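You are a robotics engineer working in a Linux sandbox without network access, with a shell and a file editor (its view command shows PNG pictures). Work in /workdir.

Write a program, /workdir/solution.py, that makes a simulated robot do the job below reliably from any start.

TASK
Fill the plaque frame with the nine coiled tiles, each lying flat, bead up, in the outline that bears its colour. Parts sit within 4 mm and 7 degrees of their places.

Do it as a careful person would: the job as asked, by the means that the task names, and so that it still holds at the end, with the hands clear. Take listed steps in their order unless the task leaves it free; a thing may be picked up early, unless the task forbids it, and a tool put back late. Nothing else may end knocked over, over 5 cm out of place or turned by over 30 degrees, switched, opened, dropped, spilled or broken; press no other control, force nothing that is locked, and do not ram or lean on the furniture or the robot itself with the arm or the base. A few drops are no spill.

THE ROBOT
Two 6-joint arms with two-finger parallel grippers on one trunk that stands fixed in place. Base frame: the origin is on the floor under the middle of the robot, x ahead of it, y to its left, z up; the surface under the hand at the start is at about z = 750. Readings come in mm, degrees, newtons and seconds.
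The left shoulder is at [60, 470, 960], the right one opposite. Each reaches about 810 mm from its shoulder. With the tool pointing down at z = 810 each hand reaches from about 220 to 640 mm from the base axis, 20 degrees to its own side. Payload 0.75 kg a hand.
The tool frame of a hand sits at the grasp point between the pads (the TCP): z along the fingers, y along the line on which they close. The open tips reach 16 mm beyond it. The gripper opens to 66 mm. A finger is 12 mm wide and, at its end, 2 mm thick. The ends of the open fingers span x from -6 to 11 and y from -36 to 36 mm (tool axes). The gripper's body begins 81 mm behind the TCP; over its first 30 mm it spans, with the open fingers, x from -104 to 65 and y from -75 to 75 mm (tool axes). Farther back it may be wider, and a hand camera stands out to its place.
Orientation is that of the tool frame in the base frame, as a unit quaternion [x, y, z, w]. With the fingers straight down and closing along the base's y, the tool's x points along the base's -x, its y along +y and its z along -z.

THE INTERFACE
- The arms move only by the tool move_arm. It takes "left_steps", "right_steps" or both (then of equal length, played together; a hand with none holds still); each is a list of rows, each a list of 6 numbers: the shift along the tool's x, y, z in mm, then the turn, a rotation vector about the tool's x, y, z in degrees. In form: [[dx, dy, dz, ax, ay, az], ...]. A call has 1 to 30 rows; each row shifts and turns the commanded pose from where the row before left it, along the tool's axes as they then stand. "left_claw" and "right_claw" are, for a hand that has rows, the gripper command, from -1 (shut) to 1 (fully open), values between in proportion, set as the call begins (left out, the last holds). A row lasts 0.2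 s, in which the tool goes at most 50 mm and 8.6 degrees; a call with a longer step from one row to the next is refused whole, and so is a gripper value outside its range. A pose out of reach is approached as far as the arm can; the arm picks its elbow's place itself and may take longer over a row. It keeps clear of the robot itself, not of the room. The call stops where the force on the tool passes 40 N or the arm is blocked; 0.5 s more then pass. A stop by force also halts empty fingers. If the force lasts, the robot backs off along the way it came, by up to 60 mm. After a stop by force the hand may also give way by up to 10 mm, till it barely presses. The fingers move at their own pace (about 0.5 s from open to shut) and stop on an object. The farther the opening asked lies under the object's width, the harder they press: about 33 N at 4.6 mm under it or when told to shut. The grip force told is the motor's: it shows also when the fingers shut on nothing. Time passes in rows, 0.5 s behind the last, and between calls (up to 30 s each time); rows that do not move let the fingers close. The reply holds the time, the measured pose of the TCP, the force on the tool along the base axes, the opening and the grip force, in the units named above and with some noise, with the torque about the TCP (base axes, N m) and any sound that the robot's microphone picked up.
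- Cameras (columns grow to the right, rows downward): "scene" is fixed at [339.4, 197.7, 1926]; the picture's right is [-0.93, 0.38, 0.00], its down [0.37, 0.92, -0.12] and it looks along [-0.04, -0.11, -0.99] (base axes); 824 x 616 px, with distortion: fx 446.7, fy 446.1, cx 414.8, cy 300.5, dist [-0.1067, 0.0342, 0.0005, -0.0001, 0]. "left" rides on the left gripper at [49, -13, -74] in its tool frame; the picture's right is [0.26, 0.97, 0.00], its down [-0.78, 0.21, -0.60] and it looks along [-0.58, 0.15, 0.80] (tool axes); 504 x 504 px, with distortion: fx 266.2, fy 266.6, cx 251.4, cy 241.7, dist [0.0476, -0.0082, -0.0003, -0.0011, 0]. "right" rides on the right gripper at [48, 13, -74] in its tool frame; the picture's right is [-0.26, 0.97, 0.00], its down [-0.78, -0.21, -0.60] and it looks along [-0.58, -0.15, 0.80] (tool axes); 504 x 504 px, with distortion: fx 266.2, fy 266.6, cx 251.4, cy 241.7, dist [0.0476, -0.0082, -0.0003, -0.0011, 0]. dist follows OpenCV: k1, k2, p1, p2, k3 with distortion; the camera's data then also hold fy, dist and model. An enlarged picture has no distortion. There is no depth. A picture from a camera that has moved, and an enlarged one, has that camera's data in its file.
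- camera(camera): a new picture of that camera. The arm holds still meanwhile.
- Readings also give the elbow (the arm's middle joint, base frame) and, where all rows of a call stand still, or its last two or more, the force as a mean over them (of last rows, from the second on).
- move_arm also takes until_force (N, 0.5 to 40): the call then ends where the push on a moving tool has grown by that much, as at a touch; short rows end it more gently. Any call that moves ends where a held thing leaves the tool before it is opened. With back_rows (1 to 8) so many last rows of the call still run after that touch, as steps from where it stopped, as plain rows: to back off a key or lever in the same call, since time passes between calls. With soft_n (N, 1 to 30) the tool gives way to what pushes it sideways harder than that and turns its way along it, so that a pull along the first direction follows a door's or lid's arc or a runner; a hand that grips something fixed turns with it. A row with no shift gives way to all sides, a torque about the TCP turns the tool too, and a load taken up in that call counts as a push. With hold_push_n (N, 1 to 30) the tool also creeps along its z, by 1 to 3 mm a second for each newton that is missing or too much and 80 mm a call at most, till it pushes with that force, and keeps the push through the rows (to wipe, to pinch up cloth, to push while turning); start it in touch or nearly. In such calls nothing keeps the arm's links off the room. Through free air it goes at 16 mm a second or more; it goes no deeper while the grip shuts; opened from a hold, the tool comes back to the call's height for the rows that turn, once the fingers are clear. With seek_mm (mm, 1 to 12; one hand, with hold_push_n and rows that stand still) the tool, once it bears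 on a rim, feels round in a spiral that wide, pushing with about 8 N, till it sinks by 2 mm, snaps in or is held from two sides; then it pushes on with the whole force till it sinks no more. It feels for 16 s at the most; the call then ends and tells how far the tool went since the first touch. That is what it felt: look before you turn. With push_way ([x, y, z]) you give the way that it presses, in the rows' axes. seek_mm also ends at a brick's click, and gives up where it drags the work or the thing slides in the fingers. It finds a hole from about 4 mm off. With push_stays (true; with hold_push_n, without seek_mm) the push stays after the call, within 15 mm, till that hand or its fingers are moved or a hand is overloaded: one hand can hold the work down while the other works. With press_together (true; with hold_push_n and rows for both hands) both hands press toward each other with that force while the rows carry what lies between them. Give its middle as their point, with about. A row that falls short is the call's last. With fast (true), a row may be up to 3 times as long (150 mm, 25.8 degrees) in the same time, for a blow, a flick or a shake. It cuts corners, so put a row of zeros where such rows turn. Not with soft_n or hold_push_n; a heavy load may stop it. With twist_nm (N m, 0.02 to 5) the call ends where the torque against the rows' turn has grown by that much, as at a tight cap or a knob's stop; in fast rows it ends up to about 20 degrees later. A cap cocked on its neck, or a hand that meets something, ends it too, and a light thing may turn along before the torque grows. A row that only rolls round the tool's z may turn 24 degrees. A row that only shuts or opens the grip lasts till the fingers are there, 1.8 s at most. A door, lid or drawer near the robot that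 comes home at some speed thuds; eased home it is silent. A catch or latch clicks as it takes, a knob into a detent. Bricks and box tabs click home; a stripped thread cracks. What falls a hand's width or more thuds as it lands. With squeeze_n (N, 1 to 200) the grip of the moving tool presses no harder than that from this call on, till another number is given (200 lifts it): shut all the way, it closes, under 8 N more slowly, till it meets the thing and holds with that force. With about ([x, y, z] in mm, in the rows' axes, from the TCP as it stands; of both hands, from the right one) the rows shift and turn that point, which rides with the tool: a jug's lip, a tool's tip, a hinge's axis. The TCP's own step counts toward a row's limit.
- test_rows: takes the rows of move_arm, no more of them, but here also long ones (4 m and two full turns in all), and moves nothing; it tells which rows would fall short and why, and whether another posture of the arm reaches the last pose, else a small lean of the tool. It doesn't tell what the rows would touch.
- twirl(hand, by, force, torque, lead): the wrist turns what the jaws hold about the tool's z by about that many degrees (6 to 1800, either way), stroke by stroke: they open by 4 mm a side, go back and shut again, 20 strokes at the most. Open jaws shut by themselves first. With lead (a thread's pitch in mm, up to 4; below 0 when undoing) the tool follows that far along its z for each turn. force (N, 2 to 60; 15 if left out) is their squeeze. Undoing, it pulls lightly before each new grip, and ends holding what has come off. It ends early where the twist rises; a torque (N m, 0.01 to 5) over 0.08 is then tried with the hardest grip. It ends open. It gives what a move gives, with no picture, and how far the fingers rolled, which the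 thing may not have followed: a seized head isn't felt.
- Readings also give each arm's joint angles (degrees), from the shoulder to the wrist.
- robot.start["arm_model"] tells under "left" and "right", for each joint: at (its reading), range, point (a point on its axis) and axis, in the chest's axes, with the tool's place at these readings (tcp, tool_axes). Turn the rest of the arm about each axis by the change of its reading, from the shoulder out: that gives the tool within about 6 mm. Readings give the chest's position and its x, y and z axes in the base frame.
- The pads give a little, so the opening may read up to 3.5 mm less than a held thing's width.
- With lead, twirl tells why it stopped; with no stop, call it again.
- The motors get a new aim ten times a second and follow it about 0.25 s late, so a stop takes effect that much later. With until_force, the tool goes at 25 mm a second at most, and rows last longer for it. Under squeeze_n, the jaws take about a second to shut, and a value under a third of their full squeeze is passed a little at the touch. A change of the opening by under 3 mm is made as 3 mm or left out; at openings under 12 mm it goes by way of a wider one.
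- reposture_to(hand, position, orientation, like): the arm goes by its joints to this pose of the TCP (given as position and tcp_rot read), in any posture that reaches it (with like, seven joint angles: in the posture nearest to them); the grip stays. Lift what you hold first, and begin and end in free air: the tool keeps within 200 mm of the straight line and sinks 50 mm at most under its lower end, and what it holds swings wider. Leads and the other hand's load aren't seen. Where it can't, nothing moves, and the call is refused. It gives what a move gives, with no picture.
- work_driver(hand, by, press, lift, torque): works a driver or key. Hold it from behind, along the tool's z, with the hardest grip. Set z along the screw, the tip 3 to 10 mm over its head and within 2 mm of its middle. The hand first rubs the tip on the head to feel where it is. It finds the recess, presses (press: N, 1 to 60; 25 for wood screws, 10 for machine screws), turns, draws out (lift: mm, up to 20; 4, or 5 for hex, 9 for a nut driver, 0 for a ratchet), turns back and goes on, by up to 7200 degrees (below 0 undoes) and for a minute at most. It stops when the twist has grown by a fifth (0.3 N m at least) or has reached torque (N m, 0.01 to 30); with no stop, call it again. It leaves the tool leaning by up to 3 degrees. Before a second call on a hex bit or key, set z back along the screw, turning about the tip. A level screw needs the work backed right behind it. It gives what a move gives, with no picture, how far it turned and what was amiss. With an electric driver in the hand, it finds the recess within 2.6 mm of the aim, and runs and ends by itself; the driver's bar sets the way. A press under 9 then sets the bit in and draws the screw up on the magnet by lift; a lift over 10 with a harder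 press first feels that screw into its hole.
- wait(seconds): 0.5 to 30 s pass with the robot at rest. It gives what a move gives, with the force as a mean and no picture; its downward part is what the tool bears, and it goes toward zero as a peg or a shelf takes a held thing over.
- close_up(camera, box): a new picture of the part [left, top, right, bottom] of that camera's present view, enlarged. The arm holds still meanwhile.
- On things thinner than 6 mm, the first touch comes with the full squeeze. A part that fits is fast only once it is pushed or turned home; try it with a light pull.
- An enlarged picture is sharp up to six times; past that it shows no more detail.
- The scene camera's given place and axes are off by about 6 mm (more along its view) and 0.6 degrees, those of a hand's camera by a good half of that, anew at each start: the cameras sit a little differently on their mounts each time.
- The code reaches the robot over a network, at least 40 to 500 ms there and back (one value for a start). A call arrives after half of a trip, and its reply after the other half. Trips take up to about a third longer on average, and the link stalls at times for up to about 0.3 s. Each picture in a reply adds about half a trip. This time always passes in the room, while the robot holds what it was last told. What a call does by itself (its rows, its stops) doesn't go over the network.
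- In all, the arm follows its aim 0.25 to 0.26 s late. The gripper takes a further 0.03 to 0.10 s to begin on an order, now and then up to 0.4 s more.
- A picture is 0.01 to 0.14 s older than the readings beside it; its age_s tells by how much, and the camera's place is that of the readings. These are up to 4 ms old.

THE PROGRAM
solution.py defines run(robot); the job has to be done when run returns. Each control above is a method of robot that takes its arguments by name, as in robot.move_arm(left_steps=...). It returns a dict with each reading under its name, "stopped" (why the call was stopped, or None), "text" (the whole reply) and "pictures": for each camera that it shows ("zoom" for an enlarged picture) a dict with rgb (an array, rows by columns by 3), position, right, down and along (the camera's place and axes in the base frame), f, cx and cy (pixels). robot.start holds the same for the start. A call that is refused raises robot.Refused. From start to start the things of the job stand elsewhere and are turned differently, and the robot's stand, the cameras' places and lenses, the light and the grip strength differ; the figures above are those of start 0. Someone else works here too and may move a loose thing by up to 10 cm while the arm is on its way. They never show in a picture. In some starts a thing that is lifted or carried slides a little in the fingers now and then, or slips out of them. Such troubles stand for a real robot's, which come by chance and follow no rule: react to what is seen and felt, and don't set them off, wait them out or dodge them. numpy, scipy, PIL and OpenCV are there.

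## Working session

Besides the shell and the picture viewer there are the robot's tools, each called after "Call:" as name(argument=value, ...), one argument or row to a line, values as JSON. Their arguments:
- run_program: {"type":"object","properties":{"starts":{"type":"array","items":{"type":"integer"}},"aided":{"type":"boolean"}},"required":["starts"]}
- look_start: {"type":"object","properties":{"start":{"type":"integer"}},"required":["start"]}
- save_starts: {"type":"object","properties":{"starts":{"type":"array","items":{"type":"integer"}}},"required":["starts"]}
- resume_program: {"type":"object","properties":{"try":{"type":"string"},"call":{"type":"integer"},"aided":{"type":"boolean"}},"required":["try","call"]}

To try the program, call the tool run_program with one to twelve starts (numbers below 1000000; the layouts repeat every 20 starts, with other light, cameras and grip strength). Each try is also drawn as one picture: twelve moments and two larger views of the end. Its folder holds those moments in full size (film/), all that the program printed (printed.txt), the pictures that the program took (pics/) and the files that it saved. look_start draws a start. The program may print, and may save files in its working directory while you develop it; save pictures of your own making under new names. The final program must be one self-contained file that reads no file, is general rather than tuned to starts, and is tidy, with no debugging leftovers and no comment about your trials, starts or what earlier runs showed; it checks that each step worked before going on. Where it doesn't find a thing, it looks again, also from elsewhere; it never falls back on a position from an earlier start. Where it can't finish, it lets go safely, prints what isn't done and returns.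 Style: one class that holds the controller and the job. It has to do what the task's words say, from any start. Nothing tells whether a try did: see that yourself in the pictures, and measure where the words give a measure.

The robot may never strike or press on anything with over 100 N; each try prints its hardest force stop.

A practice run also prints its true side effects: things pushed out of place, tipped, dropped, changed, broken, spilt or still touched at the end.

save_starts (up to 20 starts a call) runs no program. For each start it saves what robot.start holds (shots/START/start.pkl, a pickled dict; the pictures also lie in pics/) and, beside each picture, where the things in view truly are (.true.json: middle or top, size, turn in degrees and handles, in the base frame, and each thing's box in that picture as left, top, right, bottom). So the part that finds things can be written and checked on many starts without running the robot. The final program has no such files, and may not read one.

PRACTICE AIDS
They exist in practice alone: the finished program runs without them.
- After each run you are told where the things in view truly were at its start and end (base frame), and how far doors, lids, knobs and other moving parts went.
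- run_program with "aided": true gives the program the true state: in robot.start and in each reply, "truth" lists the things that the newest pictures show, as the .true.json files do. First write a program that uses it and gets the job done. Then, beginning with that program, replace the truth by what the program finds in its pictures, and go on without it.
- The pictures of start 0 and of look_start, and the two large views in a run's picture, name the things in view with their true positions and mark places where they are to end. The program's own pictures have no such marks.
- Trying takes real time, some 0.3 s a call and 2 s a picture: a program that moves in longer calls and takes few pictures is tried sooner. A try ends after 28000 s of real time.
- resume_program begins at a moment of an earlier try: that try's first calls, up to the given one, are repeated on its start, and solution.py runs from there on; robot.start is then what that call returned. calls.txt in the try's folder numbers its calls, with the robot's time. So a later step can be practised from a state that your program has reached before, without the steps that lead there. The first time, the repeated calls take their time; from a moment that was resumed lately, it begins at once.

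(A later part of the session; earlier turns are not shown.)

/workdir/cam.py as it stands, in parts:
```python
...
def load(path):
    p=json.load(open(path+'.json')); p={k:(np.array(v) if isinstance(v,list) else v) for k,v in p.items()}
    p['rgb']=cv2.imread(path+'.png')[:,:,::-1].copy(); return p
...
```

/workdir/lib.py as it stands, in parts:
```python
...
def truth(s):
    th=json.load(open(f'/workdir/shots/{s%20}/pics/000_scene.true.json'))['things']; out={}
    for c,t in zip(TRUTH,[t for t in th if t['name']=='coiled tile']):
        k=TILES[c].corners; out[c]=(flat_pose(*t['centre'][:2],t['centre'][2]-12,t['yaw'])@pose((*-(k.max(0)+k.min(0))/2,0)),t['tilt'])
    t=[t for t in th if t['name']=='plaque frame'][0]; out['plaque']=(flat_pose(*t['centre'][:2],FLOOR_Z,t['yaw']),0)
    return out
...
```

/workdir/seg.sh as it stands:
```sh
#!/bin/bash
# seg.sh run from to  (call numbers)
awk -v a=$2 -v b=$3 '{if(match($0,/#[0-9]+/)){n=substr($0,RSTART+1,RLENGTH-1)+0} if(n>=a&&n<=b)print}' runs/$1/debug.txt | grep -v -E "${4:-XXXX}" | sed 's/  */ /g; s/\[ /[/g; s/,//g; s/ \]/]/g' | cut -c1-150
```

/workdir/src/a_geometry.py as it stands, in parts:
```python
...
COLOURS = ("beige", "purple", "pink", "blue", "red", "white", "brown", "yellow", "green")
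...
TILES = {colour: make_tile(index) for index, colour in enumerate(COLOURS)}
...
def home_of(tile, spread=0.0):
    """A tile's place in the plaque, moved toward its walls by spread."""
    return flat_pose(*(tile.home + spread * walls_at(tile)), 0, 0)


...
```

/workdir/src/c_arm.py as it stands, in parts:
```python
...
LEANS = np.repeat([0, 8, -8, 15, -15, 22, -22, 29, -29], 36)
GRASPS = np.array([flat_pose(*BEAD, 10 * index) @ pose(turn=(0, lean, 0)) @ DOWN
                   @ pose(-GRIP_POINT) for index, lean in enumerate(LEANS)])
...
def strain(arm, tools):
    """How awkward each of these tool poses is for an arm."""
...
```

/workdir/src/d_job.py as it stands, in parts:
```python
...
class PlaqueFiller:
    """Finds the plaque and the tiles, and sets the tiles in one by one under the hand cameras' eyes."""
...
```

```bash
cd /workdir && ./seg.sh 019_start1 168 215 "search_plaque|learn|near" | head -50; echo; ./seg.sh 019_start18 203 245 "search_plaque|learn|near" | head -50
```

```text
#168 PLAN blue left take [355 -61 785 -14 1 148] put [439 140 784 5 -14 -119] tilt 1
 true [345.0 -55.0 770.0] 157.0 0 [758.0 783.0]
 #170 fit_tile blue score 0.88 sup 96 [353.42 -66.93 757.98 -1.07 -1.92 157.41] moved [-1.36 -1.45 -1.12 -1.74 -2.43 0.17]
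 steer 30 [-5.95 -2.53 -20.78 1.38 1.1 -0.24]
 steer 17 [-3.81 0.69 -3.01 1.71 1.24 -0.24]
 true [345.0 -55.0 770.0] 157.0 0 [758.0 783.0]
 #173 fit_tile blue score 0.86 sup 101 [353.8 -66.29 757.85 0.35 -3.32 157.31] moved [-0. 0.26 -0.18 1.35 -1.41 -0.05]
 steer 8 [1.69 -0.39 10.96 -0.15 2.33 -0.2]
 steer 0 [5.67 1.34 13.77 -1.51 1.46 0.16]
 true [345.0 -55.0 770.0] 157.0 0 [758.0 783.0]
 #178 fit_tile blue score 0.84 sup 105 [354.09 -66.16 757.97 -0.86 -3.38 157.29] moved [0.29 0.13 0.12 -1.2 -0.05 -0.06]
 steer 30 [-0.33 -0.65 0.84 0.15 -0.02 -0.13]
 steer 17 [0.56 2.92 1.14 0.06 -0.07 0.01]
 true [345.0 -55.0 770.0] 157.0 0 [758.0 783.0]
 #181 fit_tile blue score 0.86 sup 91 [354.15 -65.73 758.1 0.6 -2.08 157.47] moved [-0.09 0.24 0.07 1.41 1.26 0.21]
 steer 8 [0.05 -0.69 -0.63 -1.45 -1.44 -0.55]
 steer 0 [0.94 0.13 1.07 -1.46 -1.43 -0.48]
 grip 0 10.6 [-0.51 -0.39 -0.91 -0.16 0.19 0.13]
 seat blue [-0.5 0.17 -0.] room 0.75
 true [447.0 148.0 816.0] -88.0 1 [803.0 829.0]
 #188 held blue score 0.74 sup 44 bead [0. 0.73 10.4] turned [0.64 -0.06 -2.22] 0.3
 #188 held blue score 0.74 sup 44 bead [0.08 0.3 10.09] turned [-2.42 0.15 -0.79] 8
 #188 plaque score 0.79 sup 151 [442.88 79.87 757.64 -0.51 -1.07 -90.53] moved [0.08 0.11 -0.36 -0.51 -1.08 -0.2]
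 steer 22 [-2.45 -0.53 -2.54 0.02 0.36 0.15]
 steer 11 [0.22 1.63 0.94 -0.03 0.25 -0.22]
 true [441.0 151.0 789.0] -91.0 1 [776.0 803.0]
 #191 held blue score 0.75 sup 44 bead [0.09 0.71 10.1] turned [-0.02 0. 0.03] 0.3
 #191 held blue score 0.75 sup 44 bead [0.15 0.3 9.78] turned [-2.3 0.26 -0.76] 8
 #191 plaque score 0.75 sup 172 [442.65 80.24 757.48 -0.36 -0.52 -90.46] moved [0.14 0.12 -0.15 -0.04 0.15 -0.05]
 steer 6 [0.62 -1.42 0.14 -0.11 -0.02 -0.25]
 steer 1.5 [-0.16 -0.1 0.82 -0.01 0. -0.24]
 touch [2.17 -0.58 5.56 -0.51 -0.65 -0.23] [0.4 -0.6 9.9]
 true [438.0 148.0 775.0] -90.0 4 [760.0 791.0]
 #196 held blue score 0.79 sup 45 bead [0.49 0.4 9.87] turned [0.35 -0.03 -1.21] 0.3
 DOWN blue [1.3 3.4 1.1] z [6.8 7.2 7.5 7.1] room -2.19
 true [442.0 155.0 810.0] -91.0 4 [795.0 825.0]
 #199 held blue score 0.78 sup 45 bead [0.59 0.43 9.6] turned [-0.01 0. -0.] 0.3
 #199 plaque score 0.78 sup 190 [442.87 79.85 758.02 0.11 0.63 -90.7] moved [0.22 -0.38 0.54 0.46 1.15 -0.24]
 steer 22 [-4.28 0.25 -3.74 0.42 0.25 -0.15]
 steer 11 [-0.62 2.56 -0.18 0.61 0.51 -0.12]
 true [440.0 153.0 788.0] -91.0 3 [773.0 803.0]
 #202 held blue score 0.80 sup 45 bead [0.62 0.42 9.37] turned [-0.02 0. 0.05] 0.3
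 #202 plaque score 0.77 sup 171 [442.98 79.88 758.19 0.06 0.64 -90.81] moved [0.12 0.02 0.17 -0.05 0.01 -0.11]
 steer 6 [1.87 -1.67 1.93 0.19 0.33 -0.02]
 steer 1.5 [3.95 -0.95 2.56 -0.07 -0.15 -0.33]
 true [449.0 155.0 813.0] -91.0 3 [798.0 828.0]
 #207 held blue score 0.78 sup 45 bead [0.69 0.42 9.2] turned [0.01 -0. -0.04] 0.3
 #207 plaque score 0.79 sup 169 [442.72 79.63 758.48 0.32 0.68 -90.65] moved [-0.27 -0.25 0.29 0.26 0.05 0.16]
 steer 22 [0.43 -0.97 -1.79 -0.01 0.05 -0.25]
 steer 11 [2.15 1.64 1.18 0.18 0.08 -0.11]

#203 PLAN blue left take [288 -113 781 -22 0 159] put [362 99 783 9 -20 -106] tilt 0
 true [292.0 -128.0 769.0] 157.0 18 [745.0 793.0]
 #205 fit_tile blue score 0.78 sup 99 [289.58 -120.18 756.68 -2.34 -16.15 157.34] moved [1.59 -0.95 0.83 -1.97 -16.2 -2.65]
 true [292.0 -128.0 769.0] 157.0 18 [745.0 793.0]
 #207 fit_tile blue score 0.83 sup 79 [289.64 -119.48 757.99 -0.59 -15.49 157.76] moved [0.83 0.3 1.66 1.53 0.42 0.48]
 steer 30 [-0.83 -0.57 2.91 -0.59 -0.14 0.24]
 steer 17 [2.48 1.57 6.43 -0.77 -0.26 0.19]
 true [292.0 -128.0 769.0] 157.0 18 [745.0 793.0]
 #210 fit_tile blue score 0.84 sup 81 [289.22 -119.24 757.51 0.24 -16.15 158.07] moved [0.18 -0.03 0.02 0.69 -0.91 0.26]
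 steer 8 [-0.27 -1.4 0.97 -1.66 0.68 -0.31]
 steer 0 [0.39 -0.2 -0.04 -1.73 0.63 -0.44]
 grip 0 10.3 [-0.83 -0. -2.72 0.07 0.05 -0.1]
 seat blue [-0.5 0.12 0.] room 0.75
 true [385.0 86.0 823.0] -87.0 3 [808.0 837.0]
 #217 held blue score 0.72 sup 43 bead [1.08 1.06 9.35] turned [0.22 0.01 -0.55] 0.3
 #217 held blue score 0.75 sup 43 bead [1.12 0.23 9.] turned [-4.15 0.39 -1.61] 8
 #217 plaque score 0.71 sup 119 [370.96 40.94 758.04 -0.68 -0.51 -86.13] moved [0.06 0.63 0.04 -0.69 -0.51 0.47]
 true [387.0 93.0 811.0] -87.0 3 [797.0 825.0]
 #219 held blue score 0.73 sup 43 bead [1.18 1.06 8.96] turned [0.03 0. -0.13] 0.3
 #219 held blue score 0.75 sup 43 bead [1.23 0.24 8.63] turned [-4.08 0.36 -1.58] 8
 #219 plaque score 0.73 sup 100 [370.59 41.55 756.4 -0.56 -0.32 -86.16] moved [-0.01 0.56 -1.4 -0.12 0.03 0.11]
 steer 22 [-0.31 -1.87 1.79 0.21 -0.3 -0.02]
 steer 11 [0.04 -0.23 -0.47 0.15 -0.24 0.01]
 true [378.0 91.0 787.0] -87.0 3 [773.0 801.0]
 #222 held blue score 0.74 sup 43 bead [1.27 1.04 8.64] turned [0.01 0. -0.07] 0.3
 #222 held blue score 0.77 sup 43 bead [1.38 0.21 8.39] turned [-4.09 -0.07 -1.53] 8
 #222 plaque score 0.70 sup 166 [371.01 40.89 757.31 -0.5 -0.31 -86.38] moved [0.42 -0.65 0.91 0.06 0.01 -0.23]
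 steer 6 [-1.33 -0.32 -1.41 0.14 -0.11 0.31]
 steer 1.5 [-0.39 0.7 0.46 0.13 -0.1 0.3]
 touch [0.92 -0.19 3.86 0.03 -0.43 -0.13] [-2.6 3.4 8.8]
 true [376.0 90.0 774.0] -84.0 7 [758.0 790.0]
 #226 held blue score 0.76 sup 44 bead [2.21 0.46 8.45] turned [1.19 0.03 -2.72] 0.3
 DOWN blue [0.9 2.3 2.9] z [5.5 5.6 6. 5.9] room -1.89
 true [384.0 94.0 813.0] -87.0 6 [797.0 829.0]
 #229 held blue score 0.76 sup 44 bead [2.33 0.52 8.03] turned [0. 0. -0.03] 0.3
 #229 plaque score 0.73 sup 144 [371.08 40.65 757.99 -0.11 0.86 -86.45] moved [0.07 -0.25 0.68 0.39 1.17 -0.07]
 steer 22 [-4.09 1.6 -3.22 0.88 -0.09 0.02]
 steer 11 [-1.38 -1.08 -0.25 0.79 0.16 0.09]
 true [376.0 91.0 788.0] -87.0 5 [772.0 804.0]
 #232 held blue score 0.76 sup 44 bead [2.43 0.52 7.71] turned [0.01 0. -0.04] 0.3
 #232 plaque score 0.74 sup 175 [371.36 40.56 758.26 -0.16 1.02 -86.51] moved [0.28 -0.09 0.27 -0.05 0.16 -0.05]
 steer 6 [0.69 -0.61 -1.02 0.78 0.12 0.28]
 steer 1.5 [2.47 -0.63 1.38 0.57 -0.04 0.24]
 true [385.0 90.0 811.0] -87.0 5 [796.0 827.0]
 #237 held blue score 0.76 sup 44 bead [2.5 0.54 7.39] turned [-0.01 0. -0.01] 0.3
 #237 plaque score 0.75 sup 144 [370.63 40.47 757.75 -0.18 1.12 -86.49] moved [-0.73 -0.09 -0.5 -0.02 0.1 0.02]
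 steer 22 [1.89 -0.67 -0.4 -0.19 0.14 0.15]
 steer 11 [-0.34 -0.43 1.1 -0.19 0.09 -0.04]
 true [377.0 91.0 788.0] -87.0 5 [773.0 803.0]
 #240 held blue score 0.77 sup 44 bead [2.57 0.56 7.17] turned [0. 0. -0.04] 0.3
```

```bash
cd /workdir && cat > t40.py <<'E'
from lib import *
class R: Refused=RuntimeError
for s in range(20):
    r=R(); r.start=pickle.load(open(f'shots/{s}/start.pkl','rb')); job=PlaqueFiller(r); T=truth(s)
    sh=[a.chain.points[1][:2] for a in job.arms]
    d={c:min(np.linalg.norm(T[c][0][:2,3]-p) for p in sh) for c in COLOURS}
    h={c:min(np.linalg.norm((T['plaque'][0]@home_of(TILES[c]))[:2,3]-p) for p in sh) for c in COLOURS}
    c=max(d,key=d.get); k=max(h,key=h.get)
    cost=[strain(a,T[c][0]@GRASPS) for a in job.arms]; b=int(np.argmin(np.concatenate(cost)))
    print(s,c,T[c][0][:2,3].astype(int),int(d[c]),'cost %.0f'%np.concatenate(cost)[b],LEANS[b%len(LEANS)],'| seat',k,int(h[k]))
a=job.arms[0]; print(a.chain.points, a.chain.tool[:3,3], np.linalg.norm(np.diff(a.chain.points,axis=0),axis=1)); print(r.start['arm_model']['left']['range'])
E
python3 t40.py
```

```text
0 blue [ 427 -154] 484 cost 0 0 | seat pink 559
1 blue [463 -89] 555 cost 0 8 | seat pink 611
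2 purple [251 -82] 432 cost 0 0 | seat pink 485
3 blue [422 -92] 523 cost 0 0 | seat pink 498
4 blue [392 -57] 530 cost 0 0 | seat pink 465
5 blue [479 -47] 595 cost 2 -15 | seat pink 559
6 blue [485 -76] 579 cost 1 15 | seat pink 537
7 blue [ 422 -241] 428 cost 0 8 | seat purple 535
8 blue [420 -83] 529 cost 0 0 | seat pink 548
9 blue [556 -16] 671 cost 24 -29 | seat pink 552
10 blue [430  29] 575 cost 1 15 | seat pink 470
11 blue [ 409 -109] 502 cost 0 0 | seat pink 491
12 blue [458 -82] 556 cost 0 8 | seat pink 532
13 blue [378   1] 566 cost 1 8 | seat pink 462
14 blue [403 -58] 536 cost 0 0 | seat pink 504
15 blue [ 413 -194] 448 cost 0 0 | seat pink 540
16 blue [412 -12] 577 cost 1 15 | seat pink 454
17 blue [385 -18] 556 cost 0 8 | seat pink 482
18 green [435 245] 438 cost 0 8 | seat pink 576
19 blue [487  54] 595 cost 3 15 | seat pink 541
[[  60.   469.9  912.2]
 [  60.   469.9  960.2]
 [ 161.2  376.8 1233.4]
 [ 306.3  243.3 1200. ]
 [ 378.9  176.6 1183.3]
 [ 377.7  177.7 1078.6]] [376.7 178.7 983.6] [ 48.   305.86 199.98  99.99 104.71]
[[-175.0, 175.0], [-104.0, 70.0], [0.0, 0.0], [2.0, 178.0], [-175.0, 175.0], [-105.0, 126.0], [-175.0, 175.0]]
```

View /workdir/shots/9/pics/000_scene.png

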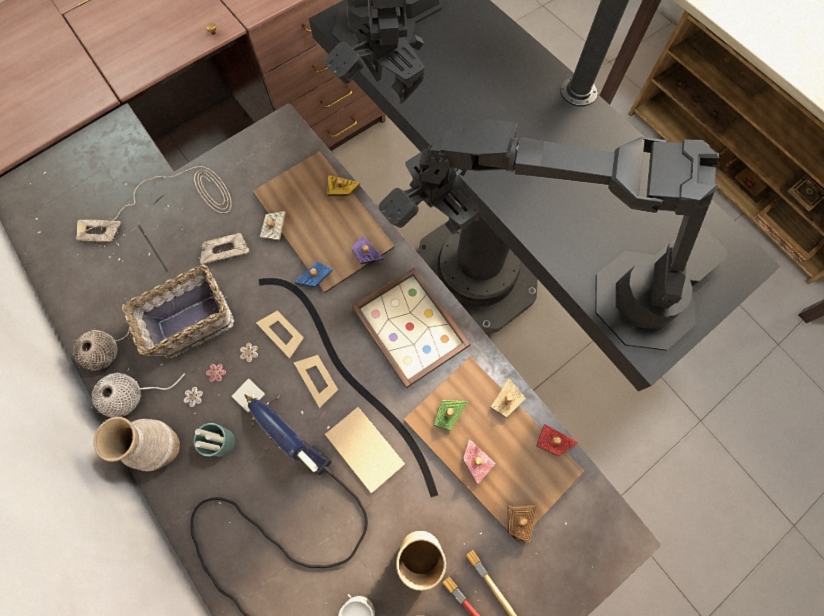

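```bash
cd /workdir && ./seg.sh 019_start18 175 202 "search_plaque|learn|plaque score" | tail -22; grep -E "^ *(18[6-9]|19[0-6])\b" runs/019_start18/calls.txt | cut -c1-220; grep -h -A3 "steer 9 " runs/019_start*/debug.txt | grep touch | sed 's/  */ /g'
```

```text
 #180 fit_tile blue score 0.87 sup 119 [328. -137.64 757.34 0.07 -0.81 9.64] moved [-0.27 -0.03 -0.42 -0.4 -0.18 -0.05]
 near 45 True [-0.68 -2.6 -0.14 0.51 0.61 -0.07]
 steer 30 [-0.7 -2.14 -0.23 0.06 -0.17 -0.08]
 steer 17 [0.41 0.45 -1.24 -0.09 -0.18 -0.01]
 true [339.0 -146.0 770.0] 9.0 0 [758.0 783.0]
 #183 fit_tile blue score 0.87 sup 106 [328.9 -136.64 757.49 0.4 0.33 9.56] moved [0.93 0.83 0.02 0.4 0.66 0.11]
 steer 8 [0.28 1.05 0.73 -0.4 -0.91 -0.31]
 steer 0 [-0.34 0.3 -0.08 -0.42 -0.95 -0.48]
 grip 0 10.3 [0.04 -0.27 -1.33 0.02 -0.27 0.35]
 steer 20 [-1.01 1.84 -0.32 -0.05 -0.25 0.13]
 steer 9 [-0.73 -0.04 -0.64 -0.07 -0.31 -0.1]
 touch [0.83 0.7 -0.26 -0.18 -0.28 -0.14] [-0.7 0.4 2.6]
 touch [0.64 0.43 3.84 -0.18 -0.29 0.01] [-4.2 -6.3 15.3]
!! 194 move_arm stopped in row 1 (right hand): the force on the tool passed its limit at 40 N (the readings are from after the stop); the commanded po
#194 SETBACK <run_path>.Setback: the right arm was stopped (stopped in row 1 (right hand): the force on the tool passed its limit at 40 N (the reading
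 grip 38.0 37.8 [-0. 0. 0.1 0. 0. 0.]
 #201 fit_tile green score 0.89 sup 128 [328.13 -23.82 758. 0. -0. -87.11] moved [0. 0. -0. 0. -0. -0.]
 #201 fit_tile beige score 0.83 sup 148 [414.19 101.71 757.98 -0. 0.01 -86.09] moved [0. 0. -0.02 -0. 0.01 -0.]
 #201 fit_tile pink score 0.82 sup 139 [421.77 -20.11 757.99 0. 0.01 -86.38] moved [0. 0. -0.01 0. 0.01 -0.]
 #201 fit_tile brown score 0.90 sup 148 [324.01 101.93 757.99 -0. -0. -86.76] moved [-0. 0.01 -0.01 -0. -0. -0.]
#201 LAID {'green': [1.0 -0.9 -0.5] 'beige': [0.2 0.1 0.5] 'pink': [-0.3 0.7 0.2] 'brown': [-0.2 0.1 -0.2]} known 9
 seat blue [-0.5 0.12 0.] room 0.75
186 257.1 s move_arm
187 259.0 s move_arm
188 265.7 s move_arm
189 266.9 s move_arm
190 267.7 s move_arm
191 268.4 s move_arm
192 269.8 s move_arm
193 271.3 s move_arm
194 272.1 s move_arm
195 272.9 s reposture_to
196 273.7 s move_arm
 touch [ 1.17 0.09 2.45 0.31 -0.07 0.28] [-0.2, 0.5, 9.5]
 touch [ 3.65 -0.4 6.98 0.94 -0.7 0.35] [2.2, 3.5, 12.1]
 touch [ 0.48 -0.92 4.24 0.05 -0.27 0.06] [-0.4, 3.1, 8.2]
 touch [-0.59 0.29 1.44 0.07 0.25 0.05] [-1.8, -3.2, 6.9]
 touch [ 0.44 -0.41 5.15 0.12 0.1 0.07] [-4.4, -7.7, 9.8]
 touch [ 0.71 -0.15 1. -0.15 0.31 0.04] [-0.4, -0.4, 6.0]
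 touch [ 1.22 -0.15 5.61 0.2 -0.02 0.06] [-0.1, 0.1, 12.7]
 touch [ 0.83 0.7 -0.26 -0.18 -0.28 -0.14] [-0.7, 0.4, 2.6]
 touch [ 0.64 0.43 3.84 -0.18 -0.29 0.01] [-4.2, -6.3, 15.3]
 touch [ 0.8 0.55 3.61 0.08 -0.13 0.06] [-2.7, 5.3, 7.7]
 touch [ 0.52 1.13 0.32 0.14 -0.01 -0.01] [0.5, 0.6, 3.8]
 touch [ 1.74 0.74 4.46 0.42 -0.2 -0.09] [-0.1, -0.9, 14.3]
 touch [ 0.53 0.37 0.45 -0.41 0.15 0.38] [-0.2, -2.2, 6.5]
 touch [ 1.08 -0.13 4.69 -0.01 -0.07 0.39] [-0.2, -0.1, 10.9]
 touch [ 0.78 0.72 0.22 -0.1 -0.27 0.45] [0.3, 0.8, 2.3]
 touch [ 0.41 0.66 3.42 0.02 -0.28 0.47] [-1.7, -2.2, 8.9]
 touch [ 0.96 1.35 1.18 -0.08 0.09 -0.14] [0.4, 0.2, 4.0]
 touch [ 1.98 1. 4.99 -0.53 -0.18 0.14] [-1.2, 0.9, 11.0]
 touch [ 3.11 0.13 7.7 -0.37 -1.12 -0.13] [-5.2, -2.2, 21.1]
 touch [ 0.29 -0.02 0.52 0.23 -0.03 0.25] [0.5, 0.5, 7.5]
 touch [ 0.76 -0.63 5.22 0.32 -0.16 0.25] [-1.9, -2.7, 9.9]
 touch [ 1.16 0.75 1.58 -0.28 -0.09 0.41] [0.3, -1.0, 8.3]
 touch [ 1.53 0.62 6.14 0.13 -0.12 0.57] [2.0, 3.5, 11.6]
 touch [-0.19 -0.77 0.17 -0.46 0.1 0.13] [0.0, 1.2, 2.0]
 touch [ 0.13 -0.76 4.75 -0.26 -0.02 0.04] [-1.4, -1.6, 9.2]
 touch [-0.21 1.13 1.74 0.04 -0.01 0.09] [0.2, 1.6, 8.5]
 touch [ 2.27 0.76 6.09 -0.61 -0.27 0.17] [-0.3, 1.5, 11.1]
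 touch [-0.12 0.34 -1.07 0.22 -0.16 -0.07] [1.8, 1.9, 4.0]
 touch [ 0.42 0.27 3.12 0.3 -0.23 0.02] [0.0, 0.4, 10.0]
 touch [0.21 1.27 1.67 0.06 0.22 0.19] [-1.5, -2.5, 5.9]
 touch [ 2.18 0.8 5.74 0.51 -0.13 0.24] [-0.1, -1.1, 8.3]
 touch [-0.45 0.84 0.06 0.18 0.41 0.2 ] [-0.2, -1.5, 4.1]
 touch [ 0.97 0.66 4.84 0.56 -0.05 0.05] [-1.3, -3.0, 6.5]
```

View /workdir/shots/18/pics/000_scene.png

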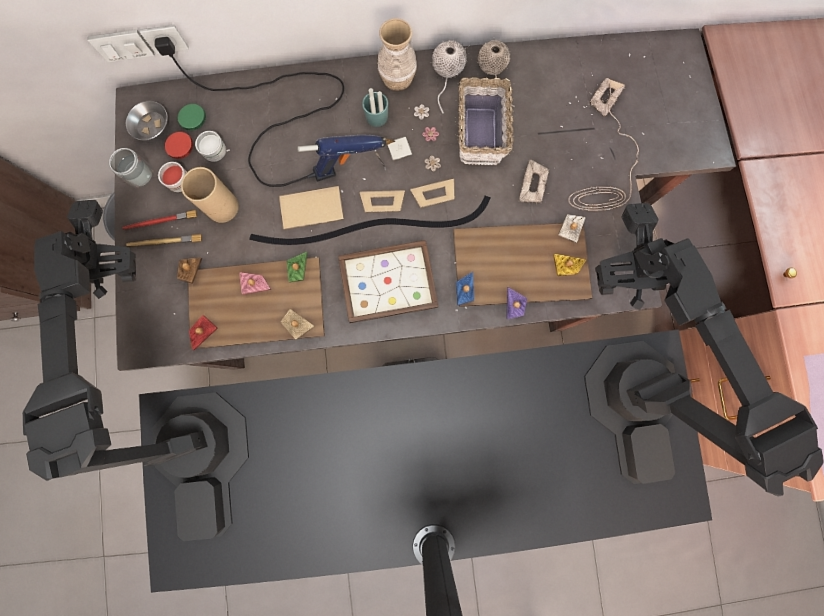

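```bash
cd /workdir && grep -h '^!!' runs/01[789]_*/debug.txt | cut -c1-600; cat runs/019_start18/printed.txt | head; ls runs/019_start18 runs/019_start18/film; grep -n "right" runs/019_start18/debug.txt | head -3; python3 - <<'E'
import pickle,numpy as np
np.set_printoptions(precision=2,suppress=True,linewidth=200)
E
```

```text
!! 67 move_arm None ['clock: 106.7', "left joints allow a turn about the tool's z of: [80.0, -260.0]", 'heard: thud']
!! 276 move_arm None ['clock: 386.1', "right joints allow a turn about the tool's z of: [100.0, -240.0]", 'heard: thud']
!! 335 move_arm None ['clock: 461.5', "right joints allow a turn about the tool's z of: [100.0, -240.0]", 'heard: thud']
!! 394 move_arm None ['clock: 532.2', "right joints allow a turn about the tool's z of: [140.0, -210.0]", 'heard: thud']
!! 497 move_arm None ['clock: 664.2', "left joints allow a turn about the tool's z of: [170.0, -170.0]", 'heard: thud']
!! 243 move_arm stopped in row 4 (left hand): the held thing left the tool; the commanded pose is now the measured one ['clock: 324.3', "left joints allow a turn about the tool's z of: [90.0, -250.0]", 'stopped in row 4 (left hand): the held thing left the tool; the commanded pose is now the measured one']
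!! 194 move_arm stopped in row 1 (right hand): the force on the tool passed its limit at 40 N (the readings are from after the stop); the commanded pose is now the measured one ['clock: 272.1', "right joints allow a turn about the tool's z of: [50.0, -300.0]", 'stops so far: 1, the hardest at 40 N', 'stopped in row 1 (right hand): the force on the tool passed its limit at 40 N (the readings are from after the stop); the commanded pose is now the measured one']
Setback: the right arm was stopped (stopped in row 1 (right hand): the force on the tool passed its limit at 40 N (the readings are from after the stop); the commanded pose is now the measured one).
Setback: the blue tile does not go in.
All nine tiles lie in their outlines.
Traceback (most recent call last):
  File "solution.py", line 1547, in run
    dbg('time',time.time()-t); pickle.dump(REC,open('rec.pkl','wb'))
runs/019_start18:
calls.txt
debug.txt
film
film.png
pics
printed.txt
rec.pkl
solution.py

runs/019_start18/film:
00_0s.png
01_34s.png
02_61s.png
03_104s.png
04_128s.png
05_186s.png
06_239s.png
07_315s.png
08_372s.png
09_518s.png
10_608s.png
11_691s.png
287:#175 PLAN blue right take [327, -136, 785, 0, 3, 88] put [289, -122, 785, 0, 0, -127] relay tilt 3
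290:  learn right miss [-14.67  11.26  -0.91   0.06   5.26  -2.69] -> [-0.25  0.34 -0.06 -0.86  3.15 -0.37] E [ 0.2  0.1 -0.1  2.6  0.4  1.1 -2.9  5.2  0.2 -0.1 -0.2  0. ]
294:  learn right miss [ 0.02  0.37  0.35 -0.46  3.32 -0.33] -> [ 0.05  0.21  0.23 -0.39  2.84 -0.15] E [ 0.2  0.1 -0.1  2.9  0.6  1.  -1.4  5.8  0.3 -0.2 -0.3  0. ]
```

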